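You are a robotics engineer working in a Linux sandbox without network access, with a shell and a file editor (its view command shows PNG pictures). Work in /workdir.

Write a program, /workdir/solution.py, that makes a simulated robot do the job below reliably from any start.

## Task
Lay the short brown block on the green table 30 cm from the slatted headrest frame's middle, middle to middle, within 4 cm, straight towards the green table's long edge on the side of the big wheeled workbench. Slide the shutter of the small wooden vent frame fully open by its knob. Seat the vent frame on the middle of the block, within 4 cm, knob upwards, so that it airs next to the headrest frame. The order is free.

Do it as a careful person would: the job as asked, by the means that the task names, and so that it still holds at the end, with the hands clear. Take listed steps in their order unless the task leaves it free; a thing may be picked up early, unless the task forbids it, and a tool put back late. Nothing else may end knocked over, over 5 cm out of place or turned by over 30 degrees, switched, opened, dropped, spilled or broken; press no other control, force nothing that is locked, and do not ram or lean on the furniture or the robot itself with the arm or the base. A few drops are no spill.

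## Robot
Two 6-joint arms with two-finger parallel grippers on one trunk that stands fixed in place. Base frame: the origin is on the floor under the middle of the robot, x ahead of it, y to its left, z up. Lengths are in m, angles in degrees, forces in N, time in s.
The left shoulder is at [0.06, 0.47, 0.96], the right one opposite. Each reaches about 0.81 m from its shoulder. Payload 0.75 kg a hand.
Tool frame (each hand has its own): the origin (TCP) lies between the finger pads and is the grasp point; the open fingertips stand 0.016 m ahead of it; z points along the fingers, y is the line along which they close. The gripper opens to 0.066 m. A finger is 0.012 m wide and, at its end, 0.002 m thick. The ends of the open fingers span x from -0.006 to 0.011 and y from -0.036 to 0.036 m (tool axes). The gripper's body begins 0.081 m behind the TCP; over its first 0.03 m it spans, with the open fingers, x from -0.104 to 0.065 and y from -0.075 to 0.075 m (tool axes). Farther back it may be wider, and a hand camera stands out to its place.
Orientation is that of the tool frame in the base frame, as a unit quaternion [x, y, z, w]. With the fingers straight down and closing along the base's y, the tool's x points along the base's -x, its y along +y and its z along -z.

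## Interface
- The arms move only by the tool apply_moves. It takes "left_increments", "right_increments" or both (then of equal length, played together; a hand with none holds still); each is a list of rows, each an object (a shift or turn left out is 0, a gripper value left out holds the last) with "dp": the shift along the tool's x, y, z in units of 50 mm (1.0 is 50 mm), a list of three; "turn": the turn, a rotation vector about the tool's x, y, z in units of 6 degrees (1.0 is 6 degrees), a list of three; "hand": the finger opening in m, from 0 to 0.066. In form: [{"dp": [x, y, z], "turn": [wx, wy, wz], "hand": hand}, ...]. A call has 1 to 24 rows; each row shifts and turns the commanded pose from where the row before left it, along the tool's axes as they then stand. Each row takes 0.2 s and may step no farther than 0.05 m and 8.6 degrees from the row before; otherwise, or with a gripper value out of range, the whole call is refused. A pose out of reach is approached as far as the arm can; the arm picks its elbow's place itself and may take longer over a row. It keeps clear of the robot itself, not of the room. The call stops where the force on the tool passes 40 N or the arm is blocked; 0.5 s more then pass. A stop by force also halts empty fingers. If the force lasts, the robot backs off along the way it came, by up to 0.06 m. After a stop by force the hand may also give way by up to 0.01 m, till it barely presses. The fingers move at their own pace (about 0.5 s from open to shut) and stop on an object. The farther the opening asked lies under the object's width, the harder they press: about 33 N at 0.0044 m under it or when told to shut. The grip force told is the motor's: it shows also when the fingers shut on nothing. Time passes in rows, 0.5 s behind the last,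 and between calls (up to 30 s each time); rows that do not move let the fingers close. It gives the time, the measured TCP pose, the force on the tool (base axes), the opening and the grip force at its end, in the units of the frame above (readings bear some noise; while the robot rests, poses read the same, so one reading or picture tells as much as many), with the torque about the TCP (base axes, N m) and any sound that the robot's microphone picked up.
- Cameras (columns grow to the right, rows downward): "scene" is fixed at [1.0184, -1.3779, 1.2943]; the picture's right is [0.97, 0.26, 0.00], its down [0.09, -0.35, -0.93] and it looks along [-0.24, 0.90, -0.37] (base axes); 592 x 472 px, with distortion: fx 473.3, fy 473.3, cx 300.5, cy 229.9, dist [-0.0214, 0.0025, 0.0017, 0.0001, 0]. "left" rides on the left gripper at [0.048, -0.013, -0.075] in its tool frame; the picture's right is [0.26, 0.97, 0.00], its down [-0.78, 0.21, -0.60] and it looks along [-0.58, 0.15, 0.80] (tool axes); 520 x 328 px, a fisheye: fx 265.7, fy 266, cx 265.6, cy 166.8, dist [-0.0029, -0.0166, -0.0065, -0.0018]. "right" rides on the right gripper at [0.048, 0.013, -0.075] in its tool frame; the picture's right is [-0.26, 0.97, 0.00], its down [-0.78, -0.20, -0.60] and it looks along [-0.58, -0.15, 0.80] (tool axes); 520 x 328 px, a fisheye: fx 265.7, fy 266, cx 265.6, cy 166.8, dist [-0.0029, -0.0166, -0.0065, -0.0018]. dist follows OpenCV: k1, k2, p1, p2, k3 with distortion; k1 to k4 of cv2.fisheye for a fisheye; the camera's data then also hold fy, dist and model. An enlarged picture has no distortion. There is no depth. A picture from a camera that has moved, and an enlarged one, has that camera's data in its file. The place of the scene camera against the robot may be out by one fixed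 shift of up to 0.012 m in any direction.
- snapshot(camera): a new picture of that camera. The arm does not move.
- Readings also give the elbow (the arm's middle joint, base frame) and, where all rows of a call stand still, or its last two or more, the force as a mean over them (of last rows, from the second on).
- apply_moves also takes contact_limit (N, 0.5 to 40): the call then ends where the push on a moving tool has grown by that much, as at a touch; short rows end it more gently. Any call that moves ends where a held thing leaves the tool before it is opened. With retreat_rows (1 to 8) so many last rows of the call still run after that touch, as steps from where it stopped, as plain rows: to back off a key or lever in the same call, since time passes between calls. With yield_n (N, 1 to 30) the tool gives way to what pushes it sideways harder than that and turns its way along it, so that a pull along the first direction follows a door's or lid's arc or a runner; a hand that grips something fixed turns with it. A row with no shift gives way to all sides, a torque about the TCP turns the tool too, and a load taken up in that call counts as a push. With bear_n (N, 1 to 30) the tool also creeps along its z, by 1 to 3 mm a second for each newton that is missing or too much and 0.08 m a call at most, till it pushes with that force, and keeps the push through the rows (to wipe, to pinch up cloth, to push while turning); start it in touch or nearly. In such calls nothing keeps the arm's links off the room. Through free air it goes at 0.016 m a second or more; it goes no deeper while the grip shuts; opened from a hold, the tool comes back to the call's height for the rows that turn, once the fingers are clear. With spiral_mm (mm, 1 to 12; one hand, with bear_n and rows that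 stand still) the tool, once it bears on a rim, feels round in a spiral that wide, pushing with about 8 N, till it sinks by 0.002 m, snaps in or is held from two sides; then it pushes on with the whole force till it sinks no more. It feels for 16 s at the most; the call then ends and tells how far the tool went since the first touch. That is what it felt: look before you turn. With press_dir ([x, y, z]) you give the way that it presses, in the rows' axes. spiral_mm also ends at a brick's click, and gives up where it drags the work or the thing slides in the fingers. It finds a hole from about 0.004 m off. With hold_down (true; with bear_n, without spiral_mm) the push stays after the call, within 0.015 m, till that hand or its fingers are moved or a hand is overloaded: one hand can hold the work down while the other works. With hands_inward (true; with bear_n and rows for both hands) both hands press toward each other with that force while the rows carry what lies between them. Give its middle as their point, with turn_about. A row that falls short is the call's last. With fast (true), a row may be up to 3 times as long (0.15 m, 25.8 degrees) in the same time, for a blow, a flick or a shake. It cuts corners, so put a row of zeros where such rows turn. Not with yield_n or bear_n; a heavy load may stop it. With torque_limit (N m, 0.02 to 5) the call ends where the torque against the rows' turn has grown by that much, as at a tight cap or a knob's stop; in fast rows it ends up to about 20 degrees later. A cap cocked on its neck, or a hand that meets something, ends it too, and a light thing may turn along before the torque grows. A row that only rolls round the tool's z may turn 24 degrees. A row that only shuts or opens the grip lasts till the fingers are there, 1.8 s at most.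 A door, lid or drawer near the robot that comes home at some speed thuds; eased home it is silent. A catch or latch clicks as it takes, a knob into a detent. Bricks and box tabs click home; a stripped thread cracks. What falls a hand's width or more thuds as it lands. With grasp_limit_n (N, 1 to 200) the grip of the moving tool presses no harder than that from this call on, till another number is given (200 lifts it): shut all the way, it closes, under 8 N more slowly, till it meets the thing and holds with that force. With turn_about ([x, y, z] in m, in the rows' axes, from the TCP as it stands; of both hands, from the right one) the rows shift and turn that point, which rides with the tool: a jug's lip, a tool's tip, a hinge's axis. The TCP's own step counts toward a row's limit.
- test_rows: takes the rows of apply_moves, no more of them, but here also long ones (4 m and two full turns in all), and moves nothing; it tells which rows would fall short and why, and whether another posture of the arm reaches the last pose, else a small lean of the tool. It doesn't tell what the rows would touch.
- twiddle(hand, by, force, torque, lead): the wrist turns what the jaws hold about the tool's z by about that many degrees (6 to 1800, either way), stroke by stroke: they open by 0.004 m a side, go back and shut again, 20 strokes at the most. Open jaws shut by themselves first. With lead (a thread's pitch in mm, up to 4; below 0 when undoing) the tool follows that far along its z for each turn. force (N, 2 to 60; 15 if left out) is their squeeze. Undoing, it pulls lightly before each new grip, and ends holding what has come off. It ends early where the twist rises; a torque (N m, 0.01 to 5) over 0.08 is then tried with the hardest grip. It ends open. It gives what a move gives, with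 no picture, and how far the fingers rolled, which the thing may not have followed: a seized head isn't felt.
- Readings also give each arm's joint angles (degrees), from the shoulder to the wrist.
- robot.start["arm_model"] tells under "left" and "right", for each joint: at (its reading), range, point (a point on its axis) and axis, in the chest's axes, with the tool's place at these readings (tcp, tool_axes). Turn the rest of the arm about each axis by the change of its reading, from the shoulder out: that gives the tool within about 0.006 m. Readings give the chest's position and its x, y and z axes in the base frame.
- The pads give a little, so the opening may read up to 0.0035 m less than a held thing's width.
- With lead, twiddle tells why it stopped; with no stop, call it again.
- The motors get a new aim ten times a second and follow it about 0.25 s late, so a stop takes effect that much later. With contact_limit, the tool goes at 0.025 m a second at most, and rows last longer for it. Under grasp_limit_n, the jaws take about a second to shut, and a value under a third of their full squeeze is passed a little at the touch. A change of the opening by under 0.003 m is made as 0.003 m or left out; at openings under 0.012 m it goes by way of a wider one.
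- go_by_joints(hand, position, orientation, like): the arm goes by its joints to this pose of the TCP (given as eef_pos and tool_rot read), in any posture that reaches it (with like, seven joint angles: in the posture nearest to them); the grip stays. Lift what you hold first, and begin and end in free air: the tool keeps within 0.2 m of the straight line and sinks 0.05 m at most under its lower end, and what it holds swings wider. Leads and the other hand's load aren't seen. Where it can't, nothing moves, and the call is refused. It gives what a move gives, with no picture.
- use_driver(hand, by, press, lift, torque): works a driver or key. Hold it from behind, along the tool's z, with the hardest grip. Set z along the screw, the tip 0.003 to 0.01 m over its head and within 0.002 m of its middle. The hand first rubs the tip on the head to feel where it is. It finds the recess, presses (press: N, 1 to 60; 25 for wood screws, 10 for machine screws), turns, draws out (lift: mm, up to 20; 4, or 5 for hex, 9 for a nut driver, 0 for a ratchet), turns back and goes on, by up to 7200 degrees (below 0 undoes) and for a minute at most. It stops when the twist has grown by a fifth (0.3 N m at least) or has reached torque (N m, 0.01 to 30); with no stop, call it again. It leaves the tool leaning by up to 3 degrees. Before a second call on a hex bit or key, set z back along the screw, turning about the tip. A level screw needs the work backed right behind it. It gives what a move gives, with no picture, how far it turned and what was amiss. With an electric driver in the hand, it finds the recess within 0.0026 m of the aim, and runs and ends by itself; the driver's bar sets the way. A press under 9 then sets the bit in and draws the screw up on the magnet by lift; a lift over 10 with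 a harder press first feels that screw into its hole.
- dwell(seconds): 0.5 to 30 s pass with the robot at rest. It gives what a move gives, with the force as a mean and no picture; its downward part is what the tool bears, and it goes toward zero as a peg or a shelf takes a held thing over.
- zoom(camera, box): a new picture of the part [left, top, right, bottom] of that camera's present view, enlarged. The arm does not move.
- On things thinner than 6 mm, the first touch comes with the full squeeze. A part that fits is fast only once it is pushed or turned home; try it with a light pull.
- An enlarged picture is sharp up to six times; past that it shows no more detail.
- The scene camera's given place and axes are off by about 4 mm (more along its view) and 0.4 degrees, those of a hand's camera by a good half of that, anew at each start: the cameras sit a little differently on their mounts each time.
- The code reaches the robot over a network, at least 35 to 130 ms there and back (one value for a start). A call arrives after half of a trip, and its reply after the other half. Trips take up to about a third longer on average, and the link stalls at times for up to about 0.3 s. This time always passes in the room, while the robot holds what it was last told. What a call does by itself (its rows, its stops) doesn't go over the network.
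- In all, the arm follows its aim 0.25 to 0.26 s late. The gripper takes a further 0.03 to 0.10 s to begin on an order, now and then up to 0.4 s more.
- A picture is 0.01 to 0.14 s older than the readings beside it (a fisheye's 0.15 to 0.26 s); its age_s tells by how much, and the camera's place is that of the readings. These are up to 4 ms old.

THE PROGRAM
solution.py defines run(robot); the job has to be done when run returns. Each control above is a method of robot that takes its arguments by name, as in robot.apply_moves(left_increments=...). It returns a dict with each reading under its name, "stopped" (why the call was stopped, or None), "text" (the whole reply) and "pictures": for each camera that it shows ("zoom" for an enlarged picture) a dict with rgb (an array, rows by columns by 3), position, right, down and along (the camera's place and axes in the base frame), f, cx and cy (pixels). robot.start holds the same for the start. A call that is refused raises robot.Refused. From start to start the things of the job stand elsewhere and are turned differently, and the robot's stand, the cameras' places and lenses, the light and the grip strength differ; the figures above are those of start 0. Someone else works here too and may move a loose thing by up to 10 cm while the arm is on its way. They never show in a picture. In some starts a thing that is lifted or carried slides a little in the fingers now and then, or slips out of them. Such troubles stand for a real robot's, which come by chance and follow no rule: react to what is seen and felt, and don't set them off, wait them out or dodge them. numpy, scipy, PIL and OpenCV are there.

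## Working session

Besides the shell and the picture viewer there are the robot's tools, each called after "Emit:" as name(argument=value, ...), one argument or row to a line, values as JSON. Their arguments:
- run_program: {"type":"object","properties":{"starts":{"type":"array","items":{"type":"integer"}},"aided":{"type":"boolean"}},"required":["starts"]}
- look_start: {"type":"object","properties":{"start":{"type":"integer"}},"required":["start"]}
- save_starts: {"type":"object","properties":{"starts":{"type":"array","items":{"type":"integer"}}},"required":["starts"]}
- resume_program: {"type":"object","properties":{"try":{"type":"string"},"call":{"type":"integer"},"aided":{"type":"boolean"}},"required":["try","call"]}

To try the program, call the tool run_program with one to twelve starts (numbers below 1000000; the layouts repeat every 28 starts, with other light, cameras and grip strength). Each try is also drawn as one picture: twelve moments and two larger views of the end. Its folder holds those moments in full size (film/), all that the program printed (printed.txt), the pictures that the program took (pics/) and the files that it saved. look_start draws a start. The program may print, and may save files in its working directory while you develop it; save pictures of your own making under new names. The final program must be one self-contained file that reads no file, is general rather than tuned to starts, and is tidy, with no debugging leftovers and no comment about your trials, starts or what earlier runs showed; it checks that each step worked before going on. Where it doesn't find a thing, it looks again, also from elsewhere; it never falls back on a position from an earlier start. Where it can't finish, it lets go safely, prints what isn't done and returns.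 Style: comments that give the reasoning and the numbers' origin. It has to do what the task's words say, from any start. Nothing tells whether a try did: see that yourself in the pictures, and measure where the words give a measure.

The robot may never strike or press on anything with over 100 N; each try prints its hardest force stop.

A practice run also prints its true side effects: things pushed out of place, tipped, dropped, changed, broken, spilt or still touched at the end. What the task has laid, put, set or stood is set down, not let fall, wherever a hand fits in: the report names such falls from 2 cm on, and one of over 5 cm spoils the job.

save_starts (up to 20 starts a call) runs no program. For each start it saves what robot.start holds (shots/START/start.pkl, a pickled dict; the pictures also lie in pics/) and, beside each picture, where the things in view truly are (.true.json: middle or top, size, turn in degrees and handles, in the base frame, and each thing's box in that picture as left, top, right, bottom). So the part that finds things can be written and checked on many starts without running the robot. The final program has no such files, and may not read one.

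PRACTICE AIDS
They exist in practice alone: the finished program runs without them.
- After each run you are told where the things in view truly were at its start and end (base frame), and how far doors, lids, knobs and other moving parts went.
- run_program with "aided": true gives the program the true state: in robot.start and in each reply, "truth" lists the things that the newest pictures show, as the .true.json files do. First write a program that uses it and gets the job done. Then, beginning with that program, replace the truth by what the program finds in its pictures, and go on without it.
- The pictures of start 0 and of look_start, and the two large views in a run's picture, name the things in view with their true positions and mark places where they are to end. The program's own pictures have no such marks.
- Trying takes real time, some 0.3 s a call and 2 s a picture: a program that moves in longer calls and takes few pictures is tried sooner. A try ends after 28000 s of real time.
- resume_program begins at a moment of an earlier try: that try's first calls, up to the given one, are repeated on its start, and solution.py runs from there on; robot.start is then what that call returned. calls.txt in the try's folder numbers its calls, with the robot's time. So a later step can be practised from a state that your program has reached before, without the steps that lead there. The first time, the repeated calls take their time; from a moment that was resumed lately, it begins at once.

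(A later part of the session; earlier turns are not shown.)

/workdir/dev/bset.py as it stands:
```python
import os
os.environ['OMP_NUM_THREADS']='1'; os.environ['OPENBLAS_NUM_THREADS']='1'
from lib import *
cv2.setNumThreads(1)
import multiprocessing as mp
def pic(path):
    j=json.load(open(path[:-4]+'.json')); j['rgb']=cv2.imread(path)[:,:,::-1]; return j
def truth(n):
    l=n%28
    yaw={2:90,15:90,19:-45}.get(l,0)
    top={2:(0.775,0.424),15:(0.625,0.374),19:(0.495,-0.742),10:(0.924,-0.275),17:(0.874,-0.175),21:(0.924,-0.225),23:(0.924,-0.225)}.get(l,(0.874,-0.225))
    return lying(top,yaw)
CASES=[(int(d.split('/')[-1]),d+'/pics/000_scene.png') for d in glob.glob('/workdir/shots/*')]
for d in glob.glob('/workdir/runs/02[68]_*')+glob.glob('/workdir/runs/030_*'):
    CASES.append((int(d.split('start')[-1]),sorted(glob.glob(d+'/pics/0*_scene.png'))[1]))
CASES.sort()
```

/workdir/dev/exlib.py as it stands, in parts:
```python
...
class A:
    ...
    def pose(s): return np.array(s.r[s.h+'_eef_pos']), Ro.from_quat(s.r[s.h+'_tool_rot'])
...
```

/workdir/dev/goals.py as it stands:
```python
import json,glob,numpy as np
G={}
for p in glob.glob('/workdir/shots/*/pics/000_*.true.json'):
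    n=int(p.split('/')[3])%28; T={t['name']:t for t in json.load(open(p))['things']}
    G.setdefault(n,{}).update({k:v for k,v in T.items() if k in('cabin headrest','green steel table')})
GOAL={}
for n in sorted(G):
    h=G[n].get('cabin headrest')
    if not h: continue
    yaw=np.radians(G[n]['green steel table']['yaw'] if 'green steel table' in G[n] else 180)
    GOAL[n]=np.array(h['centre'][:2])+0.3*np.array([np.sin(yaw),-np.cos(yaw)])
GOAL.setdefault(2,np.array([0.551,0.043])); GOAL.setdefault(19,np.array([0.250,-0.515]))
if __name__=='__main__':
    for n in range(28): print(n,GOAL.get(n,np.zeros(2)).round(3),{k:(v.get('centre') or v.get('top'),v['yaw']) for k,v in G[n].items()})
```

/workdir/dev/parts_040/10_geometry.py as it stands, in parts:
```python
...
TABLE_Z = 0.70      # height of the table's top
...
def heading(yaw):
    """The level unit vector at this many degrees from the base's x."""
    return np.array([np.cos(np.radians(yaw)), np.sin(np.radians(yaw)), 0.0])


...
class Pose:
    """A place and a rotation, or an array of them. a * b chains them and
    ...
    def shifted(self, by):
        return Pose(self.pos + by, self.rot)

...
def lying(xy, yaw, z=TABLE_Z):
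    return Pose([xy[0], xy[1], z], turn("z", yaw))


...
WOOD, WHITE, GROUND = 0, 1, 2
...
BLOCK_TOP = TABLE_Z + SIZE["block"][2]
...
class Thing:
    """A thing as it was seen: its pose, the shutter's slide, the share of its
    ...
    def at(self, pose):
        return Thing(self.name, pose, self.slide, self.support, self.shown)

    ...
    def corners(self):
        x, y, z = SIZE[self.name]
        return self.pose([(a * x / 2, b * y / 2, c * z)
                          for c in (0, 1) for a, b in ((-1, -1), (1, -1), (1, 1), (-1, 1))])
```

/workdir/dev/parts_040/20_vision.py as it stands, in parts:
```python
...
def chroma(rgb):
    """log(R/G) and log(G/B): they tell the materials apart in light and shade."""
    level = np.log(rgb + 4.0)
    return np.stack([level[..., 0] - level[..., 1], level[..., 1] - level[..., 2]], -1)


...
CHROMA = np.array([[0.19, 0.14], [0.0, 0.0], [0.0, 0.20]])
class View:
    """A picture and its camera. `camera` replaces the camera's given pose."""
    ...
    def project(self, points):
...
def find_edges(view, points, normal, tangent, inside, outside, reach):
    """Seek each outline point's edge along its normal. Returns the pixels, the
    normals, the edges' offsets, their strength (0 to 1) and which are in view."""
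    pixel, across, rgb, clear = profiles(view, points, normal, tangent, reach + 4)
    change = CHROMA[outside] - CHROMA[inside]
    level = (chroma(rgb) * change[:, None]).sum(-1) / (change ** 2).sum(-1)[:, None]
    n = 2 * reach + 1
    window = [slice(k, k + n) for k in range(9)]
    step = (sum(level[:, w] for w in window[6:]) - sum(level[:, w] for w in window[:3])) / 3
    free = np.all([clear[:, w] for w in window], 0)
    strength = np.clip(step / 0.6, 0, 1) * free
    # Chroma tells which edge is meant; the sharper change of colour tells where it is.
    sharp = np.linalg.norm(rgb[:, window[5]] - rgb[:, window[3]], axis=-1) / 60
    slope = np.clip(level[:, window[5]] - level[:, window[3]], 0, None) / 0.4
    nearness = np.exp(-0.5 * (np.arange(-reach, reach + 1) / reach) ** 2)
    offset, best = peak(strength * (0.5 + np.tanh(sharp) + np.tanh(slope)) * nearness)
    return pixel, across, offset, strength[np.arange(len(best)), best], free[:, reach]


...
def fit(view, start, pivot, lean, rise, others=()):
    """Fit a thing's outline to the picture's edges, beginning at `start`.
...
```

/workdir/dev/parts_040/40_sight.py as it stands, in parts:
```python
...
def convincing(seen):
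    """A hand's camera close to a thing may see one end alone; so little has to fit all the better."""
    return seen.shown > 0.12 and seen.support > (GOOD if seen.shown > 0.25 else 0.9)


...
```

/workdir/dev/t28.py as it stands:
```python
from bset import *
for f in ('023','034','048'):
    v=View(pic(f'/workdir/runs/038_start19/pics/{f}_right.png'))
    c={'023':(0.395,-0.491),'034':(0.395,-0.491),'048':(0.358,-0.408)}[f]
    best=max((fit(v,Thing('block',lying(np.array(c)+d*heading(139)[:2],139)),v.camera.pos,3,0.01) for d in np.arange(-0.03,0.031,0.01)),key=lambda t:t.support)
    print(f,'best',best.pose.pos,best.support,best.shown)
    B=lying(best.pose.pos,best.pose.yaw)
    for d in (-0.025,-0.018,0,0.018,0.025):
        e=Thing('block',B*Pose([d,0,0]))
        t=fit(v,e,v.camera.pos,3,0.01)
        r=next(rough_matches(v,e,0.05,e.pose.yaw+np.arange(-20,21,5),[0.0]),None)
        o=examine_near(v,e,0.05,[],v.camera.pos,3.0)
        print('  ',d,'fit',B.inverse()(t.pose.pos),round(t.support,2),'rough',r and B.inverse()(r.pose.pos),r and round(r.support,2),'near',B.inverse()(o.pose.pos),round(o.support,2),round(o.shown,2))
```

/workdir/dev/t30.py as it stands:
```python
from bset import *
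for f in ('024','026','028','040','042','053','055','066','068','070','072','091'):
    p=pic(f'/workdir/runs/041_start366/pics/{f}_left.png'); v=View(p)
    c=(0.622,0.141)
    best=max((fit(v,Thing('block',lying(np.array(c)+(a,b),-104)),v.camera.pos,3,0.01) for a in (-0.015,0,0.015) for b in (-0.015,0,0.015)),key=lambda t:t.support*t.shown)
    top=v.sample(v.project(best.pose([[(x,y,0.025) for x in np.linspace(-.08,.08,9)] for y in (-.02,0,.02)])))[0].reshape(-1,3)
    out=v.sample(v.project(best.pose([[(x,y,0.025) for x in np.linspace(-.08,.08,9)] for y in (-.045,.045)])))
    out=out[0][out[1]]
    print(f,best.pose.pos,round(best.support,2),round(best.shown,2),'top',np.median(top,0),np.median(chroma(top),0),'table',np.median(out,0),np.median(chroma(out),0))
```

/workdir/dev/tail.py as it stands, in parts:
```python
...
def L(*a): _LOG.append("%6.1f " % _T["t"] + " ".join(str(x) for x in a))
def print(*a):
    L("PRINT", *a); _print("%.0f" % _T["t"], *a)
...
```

```bash
cd /workdir; python3 - <<'E'
p='parts/20_vision.py'; s=open(p).read()
a='''    change = CHROMA[outside] - CHROMA[inside]
    level = (chroma(rgb) * change[:, None]).sum(-1) / (change ** 2).sum(-1)[:, None]
'''
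b='''    # Over-exposed wood loses red and takes the table's tint. Its blue, while short of white, tells what was lost.
    blown = (rgb[..., 0] > 245) & (rgb[..., 2] < 235) & ((inside == WOOD) & (outside == GROUND))[:, None]
    restored = rgb.copy()
    restored[..., 0] = np.maximum(rgb[..., 0], blown * rgb[..., 2] * np.exp(CHROMA[WOOD].sum()))
    change = CHROMA[outside] - CHROMA[inside]
    level = (chroma(restored) * change[:, None]).sum(-1) / (change ** 2).sum(-1)[:, None]
'''
assert a in s; open(p,'w').write(s.replace(a,b))
E
cd dev; python3 t30.py | cut -c1-40; python3 t28.py | grep best
cat > t31.py <<'E'
from bset import *
import re
new_edges=find_edges
G={}
for f in sorted(glob.glob('/workdir/dev/parts_040/*.py')): exec(compile(open(f).read(),f,'exec'),G)
J=[]
for log in sorted(glob.glob('/workdir/runs/0[234]*/dev.log')):
    d=os.path.dirname(log); L=open(log).read().split('\n')
    pics=[p for p in sorted(glob.glob(d+'/pics/*_left.png')+glob.glob(d+'/pics/*_right.png')) if '/000_' not in p]
    snaps=[k for k,l in enumerate(L) if re.search(r"snapshot \{'camera': '(left|right)'",l)]
    if len(pics)!=len(snaps): continue
    for p,k in zip(pics,snaps):
        m=re.search(r'near (\w+) \[(.*?)\] yaw (\S+) tilt (\S+) slide (\S+) sup (\S+)',L[k+1])
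        if m and m[1]!='headrest' and float(m[6])>0.6:
            J.append((p,m[1],np.array(m[2].split(),float),float(m[3]),float(m[5])))
print(len(J)); rng=np.random.default_rng(0); J=[J[k] for k in rng.permutation(len(J))[:260]]
def one(j):
    p,name,pos,yaw,slide=j; P=pic(p); v=View(P); piv=v.camera.pos; rng=np.random.default_rng(1)
    z=BLOCK_TOP if pos[2]>0.715 else TABLE_Z
    starts=[Thing(name,lying(pos,yaw,z)*Pose([x,y,0]),slide) for x in (-0.02,0,0.02) for y in (-0.02,0,0.02)]
    ref=max((fit(v,s,piv,3,0.01) for s in starts),key=lambda t:t.support**2*t.shown); ref=fit(v,ref,piv,1,0.003)
    if ref.support<0.7: return []
    out=[]
    for gain in (1,1.15,1.3,1.45):
        w=View({**P,'rgb':np.clip(P['rgb']*float(gain),0,255)})
        e=ref.at(ref.pose.shifted(0.005*heading(rng.uniform(0,360)))); row=[]
        for f in (G['examine_near'],examine_near):
            t=f(w,e,0.05,[],piv,1.0); err=np.linalg.norm(v.project(t.corners()[4:].mean(0))-v.project(ref.corners()[4:].mean(0)))*np.linalg.norm(ref.pose.pos-piv)/266
            row+=[convincing(t),err,t.support]
        out.append((name=='vent',gain,*row))
    return out
with mp.Pool(2) as P: R=np.array(sum(P.map(one,J),[]),float)
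for vent in (0,1):
    for g in (1,1.15,1.3,1.45):
        r=R[(R[:,0]==vent)&(R[:,1]==g)]
        print('vent' if vent else 'block',g,len(r),*['| %s rejected %d, wrong %d, p90 err %.1f mm, sup %.2f'%(t,(r[:,k]==0).sum(),((r[:,k]==1)&(r[:,k+1]>0.004)).sum(),1e3*np.percentile(r[r[:,k]==1,k+1],90),r[:,k+2].mean()) for t,k in (('old',2),('new',5))])
E
time python3 t31.py
```

```text
024 [0.628 0.129 0.705] 1.0 0.67 top [24
026 [0.626 0.133 0.704] 1.0 0.64 top [24
028 [0.625 0.135 0.704] 1.0 0.65 top [25
040 [0.627 0.13  0.704] 1.0 0.62 top [22
042 [0.627 0.134 0.704] 1.0 0.63 top [25
053 [0.628 0.131 0.705] 1.0 0.63 top [23
055 [0.626 0.133 0.704] 1.0 0.63 top [25
066 [0.627 0.131 0.706] 1.0 0.63 top [23
068 [0.626 0.134 0.704] 1.0 0.64 top [25
070 [0.625 0.134 0.704] 1.0 0.66 top [24
072 [0.628 0.133 0.705] 0.96 0.64 top [2
091 [0.608 0.163 0.698] 0.01 0.58 top [1
023 best [ 0.395 -0.489  0.701] 1.0 0.704225352112676
034 best [ 0.392 -0.489  0.702] 1.0 0.6549295774647887
048 best [ 0.355 -0.405  0.703] 1.0 0.5538461538461539
901
block 1 89 | old rejected 0, wrong 0, p90 err 0.3 mm, sup 1.00 | new rejected 0, wrong 0, p90 err 0.2 mm, sup 1.00
block 1.15 89 | old rejected 6, wrong 0, p90 err 0.4 mm, sup 0.95 | new rejected 0, wrong 0, p90 err 0.5 mm, sup 0.99
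block 1.3 89 | old rejected 34, wrong 1, p90 err 1.0 mm, sup 0.79 | new rejected 2, wrong 0, p90 err 0.8 mm, sup 0.98
block 1.45 89 | old rejected 73, wrong 0, p90 err 1.6 mm, sup 0.56 | new rejected 7, wrong 2, p90 err 2.0 mm, sup 0.93
vent 1 169 | old rejected 0, wrong 0, p90 err 0.2 mm, sup 0.98 | new rejected 0, wrong 0, p90 err 0.2 mm, sup 0.98
vent 1.15 169 | old rejected 3, wrong 0, p90 err 0.4 mm, sup 0.97 | new rejected 0, wrong 0, p90 err 0.3 mm, sup 0.98
vent 1.3 169 | old rejected 18, wrong 2, p90 err 0.8 mm, sup 0.90 | new rejected 3, wrong 0, p90 err 0.6 mm, sup 0.96
vent 1.45 169 | old rejected 56, wrong 0, p90 err 1.1 mm, sup 0.82 | new rejected 12, wrong 0, p90 err 0.8 mm, sup 0.92
real	5m39.759s
user	10m43.109s
sys	0m3.894s
```

```bash
cd /workdir; ls; cat build.sh; ./build.sh; wc -l solution.py; md5sum solution.py; awk 'length>120' solution.py | head; diff solution.py dev/solution_040.py; cat dev/check.py
```

```text
build.sh
dev
parts
pics
runs
shots
solution.py
start0
view
#!/bin/bash
# ./build.sh [dev]
cd /workdir; cat parts/*.py > solution.py
[ "$1" = dev ] && cat dev/tail.py >> solution.py
python3 -c "import ast;ast.parse(open('solution.py').read())" && wc -l solution.py
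1516 solution.py
1516 solution.py
2d107b9b8337d5eb444312ddad0b214f  solution.py
372,375d371
<     # Over-exposed wood loses red and takes the table's tint. Its blue, while short of white, tells what was lost.
<     blown = (rgb[..., 0] > 245) & (rgb[..., 2] < 235) & ((inside == WOOD) & (outside == GROUND))[:, None]
<     restored = rgb.copy()
<     restored[..., 0] = np.maximum(rgb[..., 0], blown * rgb[..., 2] * np.exp(CHROMA[WOOD].sum()))
377c373
<     level = (chroma(restored) * change[:, None]).sum(-1) / (change ** 2).sum(-1)[:, None]
---
>     level = (chroma(rgb) * change[:, None]).sum(-1) / (change ** 2).sum(-1)[:, None]
import sys; sys.path.insert(0,'/workdir/dev')
from goals import GOAL
import numpy as np
def check(rows):
    for n,b,v,s in rows:
        g=GOAL[n%28]; print(n,'goal',g.round(3),'block off %.0f mm'%(1e3*np.linalg.norm(np.array(b)-g)),'vent off %.0f mm'%(1e3*np.linalg.norm(np.array(b)-v)),'shutter',s)
```

```bash
cd /workdir; sed -n 1,520p solution.py
```

```text
"""Lay the block 30 cm beside the headrest, open the vent and seat it on the block.

Things are found by fitting box models of them to edges in the pictures. The scene
camera gives the overview. A hand's camera guides the last centimetres to a grip and
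watches what is carried, since the arm's readings are out by more than a grip allows.
After every move all things are looked at again, and the next move is the first step
that doesn't hold yet. So whatever slipped or was moved is simply taken up anew.
"""
from collections import namedtuple
from functools import partial
from itertools import islice, product

import cv2
import numpy as np
from scipy.spatial.transform import Rotation

# ---------------------------------------------------------------- geometry

TABLE_Z = 0.70      # height of the table's top
WORK_AREA = np.array([0.45, 0.0, TABLE_Z])      # the middle of what the arms reach on it
UP = np.array([0.0, 0.0, 1.0])


def unit(v):
    return v / np.linalg.norm(v, axis=-1, keepdims=True)


def wrap(angle, period=360.0):
    return (angle + period / 2) % period - period / 2


def heading(yaw):
    """The level unit vector at this many degrees from the base's x."""
    return np.array([np.cos(np.radians(yaw)), np.sin(np.radians(yaw)), 0.0])


def bearing(v):
    return np.degrees(np.arctan2(v[..., 1], v[..., 0]))


def turn(axes, angles):
    return Rotation.from_euler(axes, angles, degrees=True).as_matrix()


def turn_vector(rot):
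    """A rotation matrix as a rotation vector in degrees."""
    return Rotation.from_matrix(rot).as_rotvec(degrees=True)


def turn_by(vector):
    return Rotation.from_rotvec(vector, degrees=True).as_matrix()


class Pose:
    """A place and a rotation, or an array of them. a * b chains them and
    a(points) maps points."""

    def __init__(self, pos=(0, 0, 0), rot=np.eye(3)):
        self.pos, self.rot = np.array(pos, float), np.array(rot, float)

    def __getitem__(self, index):
        return Pose(self.pos[index], self.rot[index])

    def __mul__(self, other):
        return Pose(self(other.pos), self.rot @ other.rot)

    def __call__(self, points):
        return np.einsum("...ij,...j->...i", self.rot, points) + self.pos

    def inverse(self):
        back = np.swapaxes(self.rot, -1, -2)
        return Pose(-Pose(rot=back)(self.pos), back)

    def shifted(self, by):
        return Pose(self.pos + by, self.rot)

    def toward(self, other, share):
        return Pose(self.pos + share * (other.pos - self.pos),
                    turn_by(share * turn_vector(other.rot @ self.rot.T)) @ self.rot)

    def error_to(self, other):
        """The shift and the turn (degrees) that lead to the other pose, in base axes."""
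        return np.concatenate([other.pos - self.pos, turn_vector(other.rot @ self.rot.T)])

    @property
    def yaw(self):
        return bearing(self.rot[..., 0])

    @property
    def tilt(self):
        return np.degrees(np.arccos(np.clip(self.rot[2, 2], -1, 1)))


def stacked(poses):
    return Pose([pose.pos for pose in poses], [pose.rot for pose in poses])


def steps_between(a, b, shift, angle):
    """Evenly spaced poses after a, up to b, at most `shift` m and `angle` degrees apart."""
    count = int(np.ceil(max(np.linalg.norm(b.pos - a.pos) / shift,
                            np.linalg.norm(turn_vector(a.rot.T @ b.rot)) / angle, 1)))
    return [a.toward(b, (k + 1) / count) for k in range(count)]


def along(route, shift, angle):
    """A route's poses, with steps between them."""
    return route[:1] + [pose for a, b in zip(route, route[1:]) for pose in steps_between(a, b, shift, angle)]


def lying(xy, yaw, z=TABLE_Z):
    return Pose([xy[0], xy[1], z], turn("z", yaw))


def apart(a, b):
    """The level distance between two points."""
    return float(np.hypot(a[0] - b[0], a[1] - b[1]))


# -------------------------------------------------------------- the things
# Each thing is a set of boxes in its own frame, whose origin is the middle of
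# its underside and whose x is its long axis. Sizes are those of the workpieces.

WOOD, WHITE, GROUND = 0, 1, 2
SIZE = {"block": (0.20, 0.06, 0.025), "vent": (0.26, 0.12, 0.028),
        "headrest": (0.30, 0.20, 0.044)}
BLOCK_TOP = TABLE_Z + SIZE["block"][2]
TRAVEL = 0.115          # the shutter slides this far along the vent's x
SHUTTER_TOP = 0.022
KNOB_HEIGHT = 0.026
SHUTTER_BOX = 0         # the shutter's number among the vent's boxes


def knob_x(slide):
    return slide - TRAVEL / 2


def boxes_of(name, slide=0.0):
    """Rows of (x0, x1, y0, y1, z0, z1, material, rounding of the edges)."""
    if name == "block":
        rows = [(-0.1, 0.1, -0.03, 0.03, 0, 0.025, WOOD, 0.002)]
    elif name == "headrest":
        rows = [(-0.15, -0.12, -0.1, 0.1, 0, 0.044, WOOD, 0.003),
                (0.12, 0.15, -0.1, 0.1, 0, 0.044, WOOD, 0.003),
                (-0.12, 0.12, -0.1, 0.1, 0.004, 0.040, WOOD, 0.003)]
    elif name == "boards":      # the three white ones, from the middle of their ends by the work area
        rows = [(0, 0.9, y - 0.0375, y + 0.0375, 0, 0.028, WHITE, 0.002) for y in (-0.163, 0, 0.163)]
    elif name == "chest":       # the robot's bar and the arms' feet, from the base frame's origin
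        rows = [(-0.18, 0.18, -0.61, 0.61, 0.78, 0.84, GROUND, 0),
                (-0.01, 0.13, 0.40, 0.54, 0.84, 1.02, GROUND, 0),
                (-0.01, 0.13, -0.54, -0.40, 0.84, 1.02, GROUND, 0)]
    else:
        k = knob_x(slide)
        rows = [(k - 0.06, k + 0.06, -0.0425, 0.0425, 0.012, SHUTTER_TOP, WOOD, 0.002),
                (-0.13, 0.13, 0.044, 0.06, 0.012, 0.028, WOOD, 0.002),      # rails
                (-0.13, 0.13, -0.06, -0.044, 0.012, 0.028, WOOD, 0.002),
                (-0.13, 0.13, 0.04, 0.06, 0, 0.012, WHITE, 0.002),          # frame
                (-0.13, 0.13, -0.06, -0.04, 0, 0.012, WHITE, 0.002),
                (-0.13, -0.11, -0.06, 0.06, 0, 0.012, WHITE, 0.002),
                (0.0, 0.13, -0.06, 0.06, 0, 0.012, WHITE, 0.002),           # closed half
                (k - 0.01, k + 0.01, -0.01, 0.01, SHUTTER_TOP, SHUTTER_TOP + KNOB_HEIGHT, WOOD, 0.01)]
    return np.array(rows, float)


def first_hit(boxes, origin, directions):
    """The number of the box that each ray meets first, -1 for none."""
    d = np.where(np.abs(directions) < 1e-9, 1e-9, directions)[..., None, :]
    t0, t1 = (boxes[:, 0:6:2] - origin) / d, (boxes[:, 1:6:2] - origin) / d
    near, far = np.minimum(t0, t1).max(-1), np.maximum(t0, t1).min(-1)
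    near[(near > far) | (far < 0)] = np.inf
    return np.where(np.isfinite(near.min(-1)), near.argmin(-1), -1)


def material_of(boxes, hit):
    return np.where(hit < 0, GROUND, boxes[hit, 6]).astype(int)


class Thing:
    """A thing as it was seen: its pose, the shutter's slide, the share of its
    outline that the picture bore out, and the share that was in view."""

    def __init__(self, name, pose, slide=0.0, support=0.0, shown=0.0):
        self.name, self.pose, self.slide = name, pose, slide
        self.support, self.shown = support, shown
        self.doubt = 0.004      # how far its outline may lie from where it is thought to

    def at(self, pose):
        return Thing(self.name, pose, self.slide, self.support, self.shown)

    @property
    def boxes(self):
        return boxes_of(self.name, self.slide)

    @property
    def quality(self):
        """From 0.75 up the picture bears it out; false fits stay under 0.65.
        A glimpse counts for less."""
        return self.support * min(1.0, self.shown / 0.55)

    def corners(self):
        x, y, z = SIZE[self.name]
        return self.pose([(a * x / 2, b * y / 2, c * z)
                          for c in (0, 1) for a, b in ((-1, -1), (1, -1), (1, 1), (-1, 1))])


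# ---------------------------------------------------------------- pictures

def chroma(rgb):
    """log(R/G) and log(G/B): they tell the materials apart in light and shade."""
    level = np.log(rgb + 4.0)
    return np.stack([level[..., 0] - level[..., 1], level[..., 1] - level[..., 2]], -1)


# Chroma of wood, white paint and the green top against neutral grey.
CHROMA = np.array([[0.19, 0.14], [0.0, 0.0], [0.0, 0.20]])


class View:
    """A picture and its camera. `camera` replaces the camera's given pose."""

    def __init__(self, picture, camera=None):
        axes = np.array([picture["right"], picture["down"], picture["along"]], float).T
        self.camera = camera or Pose(picture["position"], Rotation.from_matrix(axes).as_matrix())
        self.focal = np.array([picture["f"], picture.get("fy", picture["f"])], float)
        self.centre = np.array([picture["cx"], picture["cy"]], float)
        self.model, self.dist = picture.get("model"), picture.get("dist")
        self.rgb = cv2.GaussianBlur(np.asarray(picture["rgb"], np.float32), (0, 0), 0.7)
        self.size = np.array(self.rgb.shape[1::-1])
        # The robot is dark grey; wood is coloured even in the shade.
        soft = cv2.GaussianBlur(self.rgb, (0, 0), 1.0)
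        bright = soft.max(-1)
        grey = soft[..., 0] - soft[..., 2] < 0.22 * bright + 5
        dark = ((bright < 0.42 * np.percentile(bright, 75)) & grey).astype(np.uint8)
        self.robot = cv2.morphologyEx(dark, cv2.MORPH_OPEN, np.ones((7, 7), np.uint8))
        self.clear = 1.0 - cv2.dilate(self.robot, np.ones((5, 5), np.uint8)).astype(np.float32)

    def project(self, points):
        q = self.camera.inverse()(points)
        if self.model == "fisheye":
            r = np.maximum(np.hypot(q[..., 0], q[..., 1]), 1e-9)
            t = np.arctan2(r, q[..., 2])
            scale = t * np.polyval([*self.dist[3::-1], 1.0], t * t) / r
            xy, valid = q[..., :2] * scale[..., None], t < 1.3
        else:
            xy = q[..., :2] / np.maximum(q[..., 2:], 1e-6)
            r2 = (xy ** 2).sum(-1)
            valid = (q[..., 2] > 0) & (r2 < 4)
            if self.dist is not None and len(self.dist) == 5:
                k1, k2, p1, p2, k3 = self.dist
                x, y, gain = xy[..., 0], xy[..., 1], np.polyval([k3, k2, k1, 1.0], r2)
                xy = np.stack([x * gain + 2 * p1 * x * y + p2 * (r2 + 2 * x * x),
                               y * gain + 2 * p2 * x * y + p1 * (r2 + 2 * y * y)], -1)
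        return np.where(valid[..., None], xy * self.focal + self.centre, -1e4)

    def sample(self, pixels):
        """The colours at a grid of pixels, and whether the view there is clear."""
        grid = pixels.astype(np.float32)
        return (cv2.remap(self.rgb, grid, None, cv2.INTER_LINEAR),
                cv2.remap(self.clear, grid, None, cv2.INTER_LINEAR) > 0.99)

    def plan(self, middle, reach, z, step):
        """The level square round `middle` at height z, as seen from above:
        its points, colours and clear places."""
        ticks = np.arange(-round(reach / step), round(reach / step) + 1) * step
        x, y = np.meshgrid(middle[0] + ticks, middle[1] + ticks, indexing="ij")
        points = np.stack([x, y, np.full_like(x, z)], -1)
        return (points, *self.sample(self.project(points)))


def woodiness(rgb, bias=0.0):
    """+1 on wood, -1 elsewhere. The measure reads 0.1 and more on the wood, 0 on
    white and less on the top, its tan stains included; `bias` is a colour cast."""
    ab = chroma(rgb)
    return np.tanh((ab[..., 0] - 0.5 * ab[..., 1] - 0.045 - bias) / 0.03)


def covered(others, eye, points):
    """Whether the rays from `eye` through the points meet or graze any of the other things."""
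    hit = np.zeros(points.shape[:-1], bool)
    for other in others:
        local, boxes = other.pose.inverse(), other.boxes[:, :6] + other.doubt * np.array([-1, 1] * 3)
        hit |= first_hit(boxes, local(eye), local(points) - local(eye)) >= 0
    return hit


def rough_matches(view, guess, reach, yaws, slides, others=()):
    """Slide a thing's pattern of wood over a plan view, up to `reach` from the guess.
    Yields the thing at the places that match, best first. What is hidden, or
    belongs to the things `others`, counts neither way."""
    name, middle, eye = guess.name, guess.pose.pos, view.camera.pos
    step, top = 0.004, middle[2] + SIZE[name][2]
    half = round((np.hypot(*SIZE[name][:2]) / 2 + 0.07) / step) * step  # with room for the flanks
    points, rgb, clear = view.plan(middle, reach + half, top, step)
    clear &= ~covered(others, eye, points)
    maps = [(woodiness(rgb, bias) * clear).astype(np.float32) for bias in (-0.025, 0.0, 0.025)]
    stencil = view.plan(middle, half, top, step)[0]
    kinds, scores = [(yaw, slide) for yaw in yaws for slide in slides], []
    for yaw, slide in kinds:
        local, boxes = lying(middle, yaw, middle[2]).inverse(), boxes_of(name, slide)
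        material = material_of(boxes, first_hit(boxes, local(eye), local(stencil) - local(eye)))
        wood = material == WOOD
        rim = (cv2.dilate((material != GROUND).astype(np.uint8), np.ones((9, 9))) > 0) & ~wood
        pattern = (wood / (2 * wood.sum() + 1) - rim / (2 * rim.sum() + 1)).astype(np.float32)
        scores.append(np.max([cv2.matchTemplate(m, pattern, cv2.TM_CCORR) for m in maps], 0))
    score, kind = np.max(scores, 0), np.argmax(scores, 0)
    places = points[len(stencil) // 2:, len(stencil) // 2:][:len(score), :len(score)]
    while score.max() > 0.2:        # a perfect match scores 1, a plain surface 0
        best = np.unravel_index(score.argmax(), score.shape)
        yaw, slide = kinds[kind[best]]
        yield Thing(name, lying(places[best], yaw, middle[2]), slide, score[best])
        score[np.linalg.norm(places - places[best], axis=-1) < 0.1] = 0


def outline(thing, eye, spacing=0.004):
    """Points, in the thing's frame, at which one material ends against another
    as seen from `eye`. With them: the outward normals, the edges' directions,
    the materials inside and outside, and whether they ride on the shutter."""
    boxes, eye = thing.boxes, thing.pose.inverse()(eye)
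    parts = []
    for number, box in enumerate(boxes):
        low, high, rounding = box[0:6:2], box[1:6:2], box[7]
        if rounding > 0.005:        # the knob is round and only hides things
            continue
        for axis in range(3):
            a, b = (axis + 1) % 3, (axis + 2) % 3
            for sign_a, sign_b in ((-1, -1), (-1, 1), (1, -1), (1, 1)):
                corner, outward = np.zeros(3), np.zeros(3)
                corner[a], corner[b] = (low, high)[sign_a > 0][a], (low, high)[sign_b > 0][b]
                outward[a], outward[b] = sign_a, sign_b
                facing = (eye - corner) * outward > 0
                if facing[a] == facing[b]:
                    continue
                count = max(int((high[axis] - low[axis]) / spacing), 1)
                points = np.tile(corner - rounding * outward, (count, 1))
                points[:, axis] = np.linspace(low[axis], high[axis], count + 2)[1:-1]
                tangent = np.tile(np.eye(3)[axis], (count, 1))
                normal = unit(np.cross(tangent, points - eye))
                normal *= np.sign(normal @ outward)[:, None]
                parts.append((points + rounding * normal, normal, tangent, np.full(count, number)))
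    points, normal, tangent, number = (np.concatenate(column) for column in zip(*parts))
    inner = first_hit(boxes, eye, points - 0.002 * normal - eye)
    outside = material_of(boxes, first_hit(boxes, eye, points + 0.002 * normal - eye))
    inside = material_of(boxes, inner)
    keep = (inner == number) & (inside != outside) & ~((inside == WHITE) & (outside == WOOD))
    rides = (number == SHUTTER_BOX) & (thing.name == "vent")
    return [column[keep] for column in (points, normal, tangent, inside, outside, rides)]


def profiles(view, points, normal, tangent, reach):
    """The colours across edges, `reach` pixels either way. Returns the edges'
    pixels, their normals in the picture, the colours and the clear places."""
    pixel = view.project(points)
    course = unit(view.project(points + 1e-4 * tangent) - pixel + 1e-9)
    across = np.stack([-course[:, 1], course[:, 0]], -1)
    across *= np.sign(((view.project(points + 1e-4 * normal) - pixel) * across).sum(-1))[:, None]
    line = pixel[:, None] + np.arange(-reach, reach + 1)[:, None] * across[:, None]
    strips = [view.sample(line + k * course[:, None]) for k in (-1.5, 0, 1.5)]
    return pixel, across, np.mean([s[0] for s in strips], 0), np.all([s[1] for s in strips], 0)


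def peak(values):
    """The place of each row's greatest value, between the samples, from the row's middle."""
    rows, best = np.arange(len(values)), values[:, 1:-1].argmax(1) + 1
    before, at, after = (values[rows, best + k] for k in (-1, 0, 1))
    fine = np.clip(0.5 * (before - after) / np.minimum(before - 2 * at + after, -1e-9), -0.5, 0.5)
    return best + fine - values.shape[1] // 2, best


def find_edges(view, points, normal, tangent, inside, outside, reach):
    """Seek each outline point's edge along its normal. Returns the pixels, the
    normals, the edges' offsets, their strength (0 to 1) and which are in view."""
    pixel, across, rgb, clear = profiles(view, points, normal, tangent, reach + 4)
    # Over-exposed wood loses red and takes the table's tint. Its blue, while short of white, tells what was lost.
    blown = (rgb[..., 0] > 245) & (rgb[..., 2] < 235) & ((inside == WOOD) & (outside == GROUND))[:, None]
    restored = rgb.copy()
    restored[..., 0] = np.maximum(rgb[..., 0], blown * rgb[..., 2] * np.exp(CHROMA[WOOD].sum()))
    change = CHROMA[outside] - CHROMA[inside]
    level = (chroma(restored) * change[:, None]).sum(-1) / (change ** 2).sum(-1)[:, None]
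    n = 2 * reach + 1
    window = [slice(k, k + n) for k in range(9)]
    step = (sum(level[:, w] for w in window[6:]) - sum(level[:, w] for w in window[:3])) / 3
    free = np.all([clear[:, w] for w in window], 0)
    strength = np.clip(step / 0.6, 0, 1) * free
    # Chroma tells which edge is meant; the sharper change of colour tells where it is.
    sharp = np.linalg.norm(rgb[:, window[5]] - rgb[:, window[3]], axis=-1) / 60
    slope = np.clip(level[:, window[5]] - level[:, window[3]], 0, None) / 0.4
    nearness = np.exp(-0.5 * (np.arange(-reach, reach + 1) / reach) ** 2)
    offset, best = peak(strength * (0.5 + np.tanh(sharp) + np.tanh(slope)) * nearness)
    return pixel, across, offset, strength[np.arange(len(best)), best], free[:, reach]


def solve_offsets(pixels_at, pixel, across, offset, weight, prior, spread, tolerance):
    """The change of parameters that moves the points onto their edges: robust
    least squares, with each parameter held to `prior` by its `spread`."""
    steps = np.diag(spread * 1e-3)
    jacobian = np.stack([((pixels_at(s) - pixel) * across).sum(-1) * 1e3 for s in steps], -1)
    jacobian[np.abs(jacobian).max(1) > 1e5] = 0     # points that leave the lens's field
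    change = np.zeros(len(spread))
    for scale in tolerance * np.array([4, 2, 1, 1, 1]):
        w = weight / (1 + ((offset - jacobian @ change) / scale) ** 2) ** 2
        # Neighbouring points err alike: together they count like points 3 px uncertain.
        w = w / max(3.0, tolerance) ** 2
        change = np.linalg.solve(jacobian.T @ (w[:, None] * jacobian) + np.eye(len(spread)),
                                 jacobian.T @ (w * offset) + prior / spread)
    return change * spread


def fit(view, start, pivot, lean, rise, others=()):
    """Fit a thing's outline to the picture's edges, beginning at `start`.
    It may shift and turn freely on its plane, seem to lean about `pivot` by
    some `lean` degrees, and lie higher or lower by some `rise`."""
    spread = np.array([0.03, 0.03, rise, lean, lean, 10.0, 0.02])

    def placed(p):
        level = Pose(start.pose.pos + p[:3], turn("z", p[5]) @ start.pose.rot)
        rot = turn_by([p[3], p[4], 0])
        return Thing(start.name, Pose(pivot - rot @ pivot, rot) * level,
                     float(np.clip(start.slide + p[6], -0.005, TRAVEL + 0.005)))

    params, thing = np.zeros(7), placed(np.zeros(7))
    scale = view.focal[0] / np.linalg.norm(start.pose.pos - view.camera.pos)
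    for reach in (0.014, 0.008, 0.004, 0.003, 0.002):
        points, normal, tangent, inside, outside, rides = outline(thing, view.camera.pos)
        rot, span = thing.pose.rot, int(np.clip(reach * scale, 3, 40))
        pixel, across, offset, strength, shown = find_edges(
            view, thing.pose(points), normal @ rot.T, tangent @ rot.T, inside, outside, span)
        shown &= ~covered(others, view.camera.pos, thing.pose(points))
        weight = shown * np.where(strength > 0.4, strength, 0) * np.where(inside == WHITE, 0.4, 1)
        params = params + solve_offsets(
            lambda d: view.project(placed(params + d).pose(points + np.outer(rides, [d[6], 0, 0]))),
            pixel, across, offset, weight, -params, spread, max(span / 5, 1.0))
        thing = placed(params)
    borne = shown & (strength > 0.4) & (np.abs(offset) < max(1.5, 0.0012 * scale))
    thing.support, thing.shown = borne.sum() / max(shown.sum(), 1), shown.mean()
    return thing


def finger_outline(gap):
    """Points on the fingertips' outline in the tool frame, with outward normals
    and directions: each tip's end and the two long edges that meet it."""
    near, far = np.array([0.0089, 0.0003, 0.0164]), np.array([-0.0008, 0.0, 0.0155])
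    inner, outer = np.array([-0.355, 0.096, -1.0]), np.array([0.185, 0.484, -1.0])
    share = np.linspace(0.15, 0.85, 8)[:, None]
    points = np.vstack([near + share * (far - near), far + 0.035 * share * inner,
                        near + 0.035 * share * outer]) + [0, gap / 2, 0]
    normal = np.repeat([[0.0, -1, 0], [0, -1, 0], [1, 0, 0]], len(share), 0)
    tangent = unit(np.repeat([far - near, inner, outer], len(share), 0))
    return [np.vstack([column, column * [1, -1, 1]]) for column in (points, normal, tangent)]


def fit_mount(picture, tool, gap):
    """The pose of a hand's camera in its tool frame. The given one is out by some
    2.5 mm, too much for a grasp with 3 mm to spare, so it is fitted to the fingers."""
    view, (points, normal, tangent) = View(picture), finger_outline(gap)
    given, spread = tool.inverse() * view.camera, np.array([0.0025] * 3 + [0.25] * 3)

    def mounted(p):
        view.camera = Pose(given.pos + p[:3], turn_by(p[3:]) @ given.rot)
        return view

    params = np.zeros(6)
    for reach in (24, 16, 10, 6, 4, 3, 3):
        pixel, across, rgb, _ = profiles(mounted(params), points, normal, tangent, reach + 2)
        level = np.log(rgb.max(-1) + 30)
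        step = (level[:, 3:-1] - level[:, 1:-3]) * (rgb.max(-1)[:, :-4] < 80)
        offset, best = peak(step)
        weight = 9.0 * (step[np.arange(len(best)), best] > 0.15)    # these edges are good to 1 px
        params = params + solve_offsets(lambda d: mounted(params + d).project(points), pixel,
                                        across, offset, weight, -params, spread, max(reach / 4, 0.7))
    return mounted(params).camera


def find_boards(view, middle, others):
    """The frame of the three white boards, with x leading away from the work area's `middle`; None
    if they don't show. Their tops are far bluer than the table. Often only their near ends are in
    view, and from low down their flanks, lit or shaded, all but close the gaps between them."""
    step, half, top, eye = 0.008, 0.64, TABLE_Z + 0.028, view.camera.pos
    points, rgb, clear = view.plan(middle, 0.7 + half, top, step)
    blue, weight = np.log(rgb[..., 2] + 10), np.float32(clear & ~covered(others, eye, points))
    local_mean = cv2.GaussianBlur(blue * weight, (0, 0), 10) / (cv2.GaussianBlur(weight, (0, 0), 10) + 1e-3)
    pale = np.tanh((blue - local_mean - 0.1) / 0.2) * weight

    def match(yaw):
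        """Pale tops count for a place, and the more the nearer their ends. Pale table
        beside them or in the 0.1 m before them counts against it, and flanks neither way."""
        ends = lying(middle + 0.25 * heading(yaw), yaw)
        local, stencil = ends.inverse(), view.plan(ends.pos, half, top, step)[0]
        x, y, _ = np.moveaxis(local(stencil), -1, 0)
        strips = (np.abs(wrap(y, 0.163)) < 0.0375) & (np.abs(y) < 0.24)
        bare = first_hit(boxes_of("boards"), local(eye), local(stencil) - local(eye)) < 0
        fade = np.clip(1 - x / 0.55, 0, 1) * (x > 0) * (np.abs(y) < 0.29)
        parts = ((1, fade * strips), (-0.4, fade * bare), (-0.25, strips & bare & (x < 0) & (x > -0.1)))
        pattern = sum(share * part / max(part.sum(), 1) for share, part in parts)
        score = cv2.matchTemplate(pale, np.float32(pattern), cv2.TM_CCORR)
        places = points[len(stencil) // 2:, len(stencil) // 2:][:len(score), :len(score)]
        score[(places - middle) @ heading(yaw) < -0.1] = 0      # these would be the other ends
        return float(score.max()), yaw, tuple(places[np.unravel_index(score.argmax(), score.shape)])

    _, yaw, _ = max(map(match, np.arange(0, 360, 6)))
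    score, yaw, ends = max(map(match, yaw + np.arange(-4, 4.1, 0.5)))
    return lying(ends, yaw) if score > 0.6 else None     # a perfect match scores 1.65, an edge of the table 0.5


# ---------------------------------------------------------------- the arms
# Lengths and ranges are those of robot.start["arm_model"]. The six joints turn
# about z, y, y, z, y, z in this order, and the last three meet in the wrist.

SHOULDER = {"left": np.array([0.06, 0.47, 0.96]), "right": np.array([0.06, -0.47, 0.96])}
UPPER_ARM, FOREARM, HAND_LENGTH = np.array([0.06, 0.0, 0.3]), 0.3, 0.2
OPEN = 0.066
# The lowest and highest angles that are planned with: short of the joints' stops,
# of a straight elbow and of a straight wrist, with room for corrections.
LIMITS = np.array([[-135, -80, 32, -120, 14, -160], [135, 67, 168, 120, 118, 160]])
EASY = np.array([[-90, -40, 65, -45, 32, -80], [90, 45, 145, 45, 95, 80]])
REST = np.array([0.0, -25, 95, 0, 85, 0])   # high up, clear of the other arm and of the view
# How far the joints' readings (degrees) and the scene camera's view (m) are commonly out.
BIAS_SPREAD, OFFSET_SPREAD = np.array([1.0, 1.0, 1.3, 3.0, 2.0, 3.5]), 0.01


def joints_for(side, pos, rot):
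    """The joint angles for tool poses (arrays of any shape). Out of reach,
```

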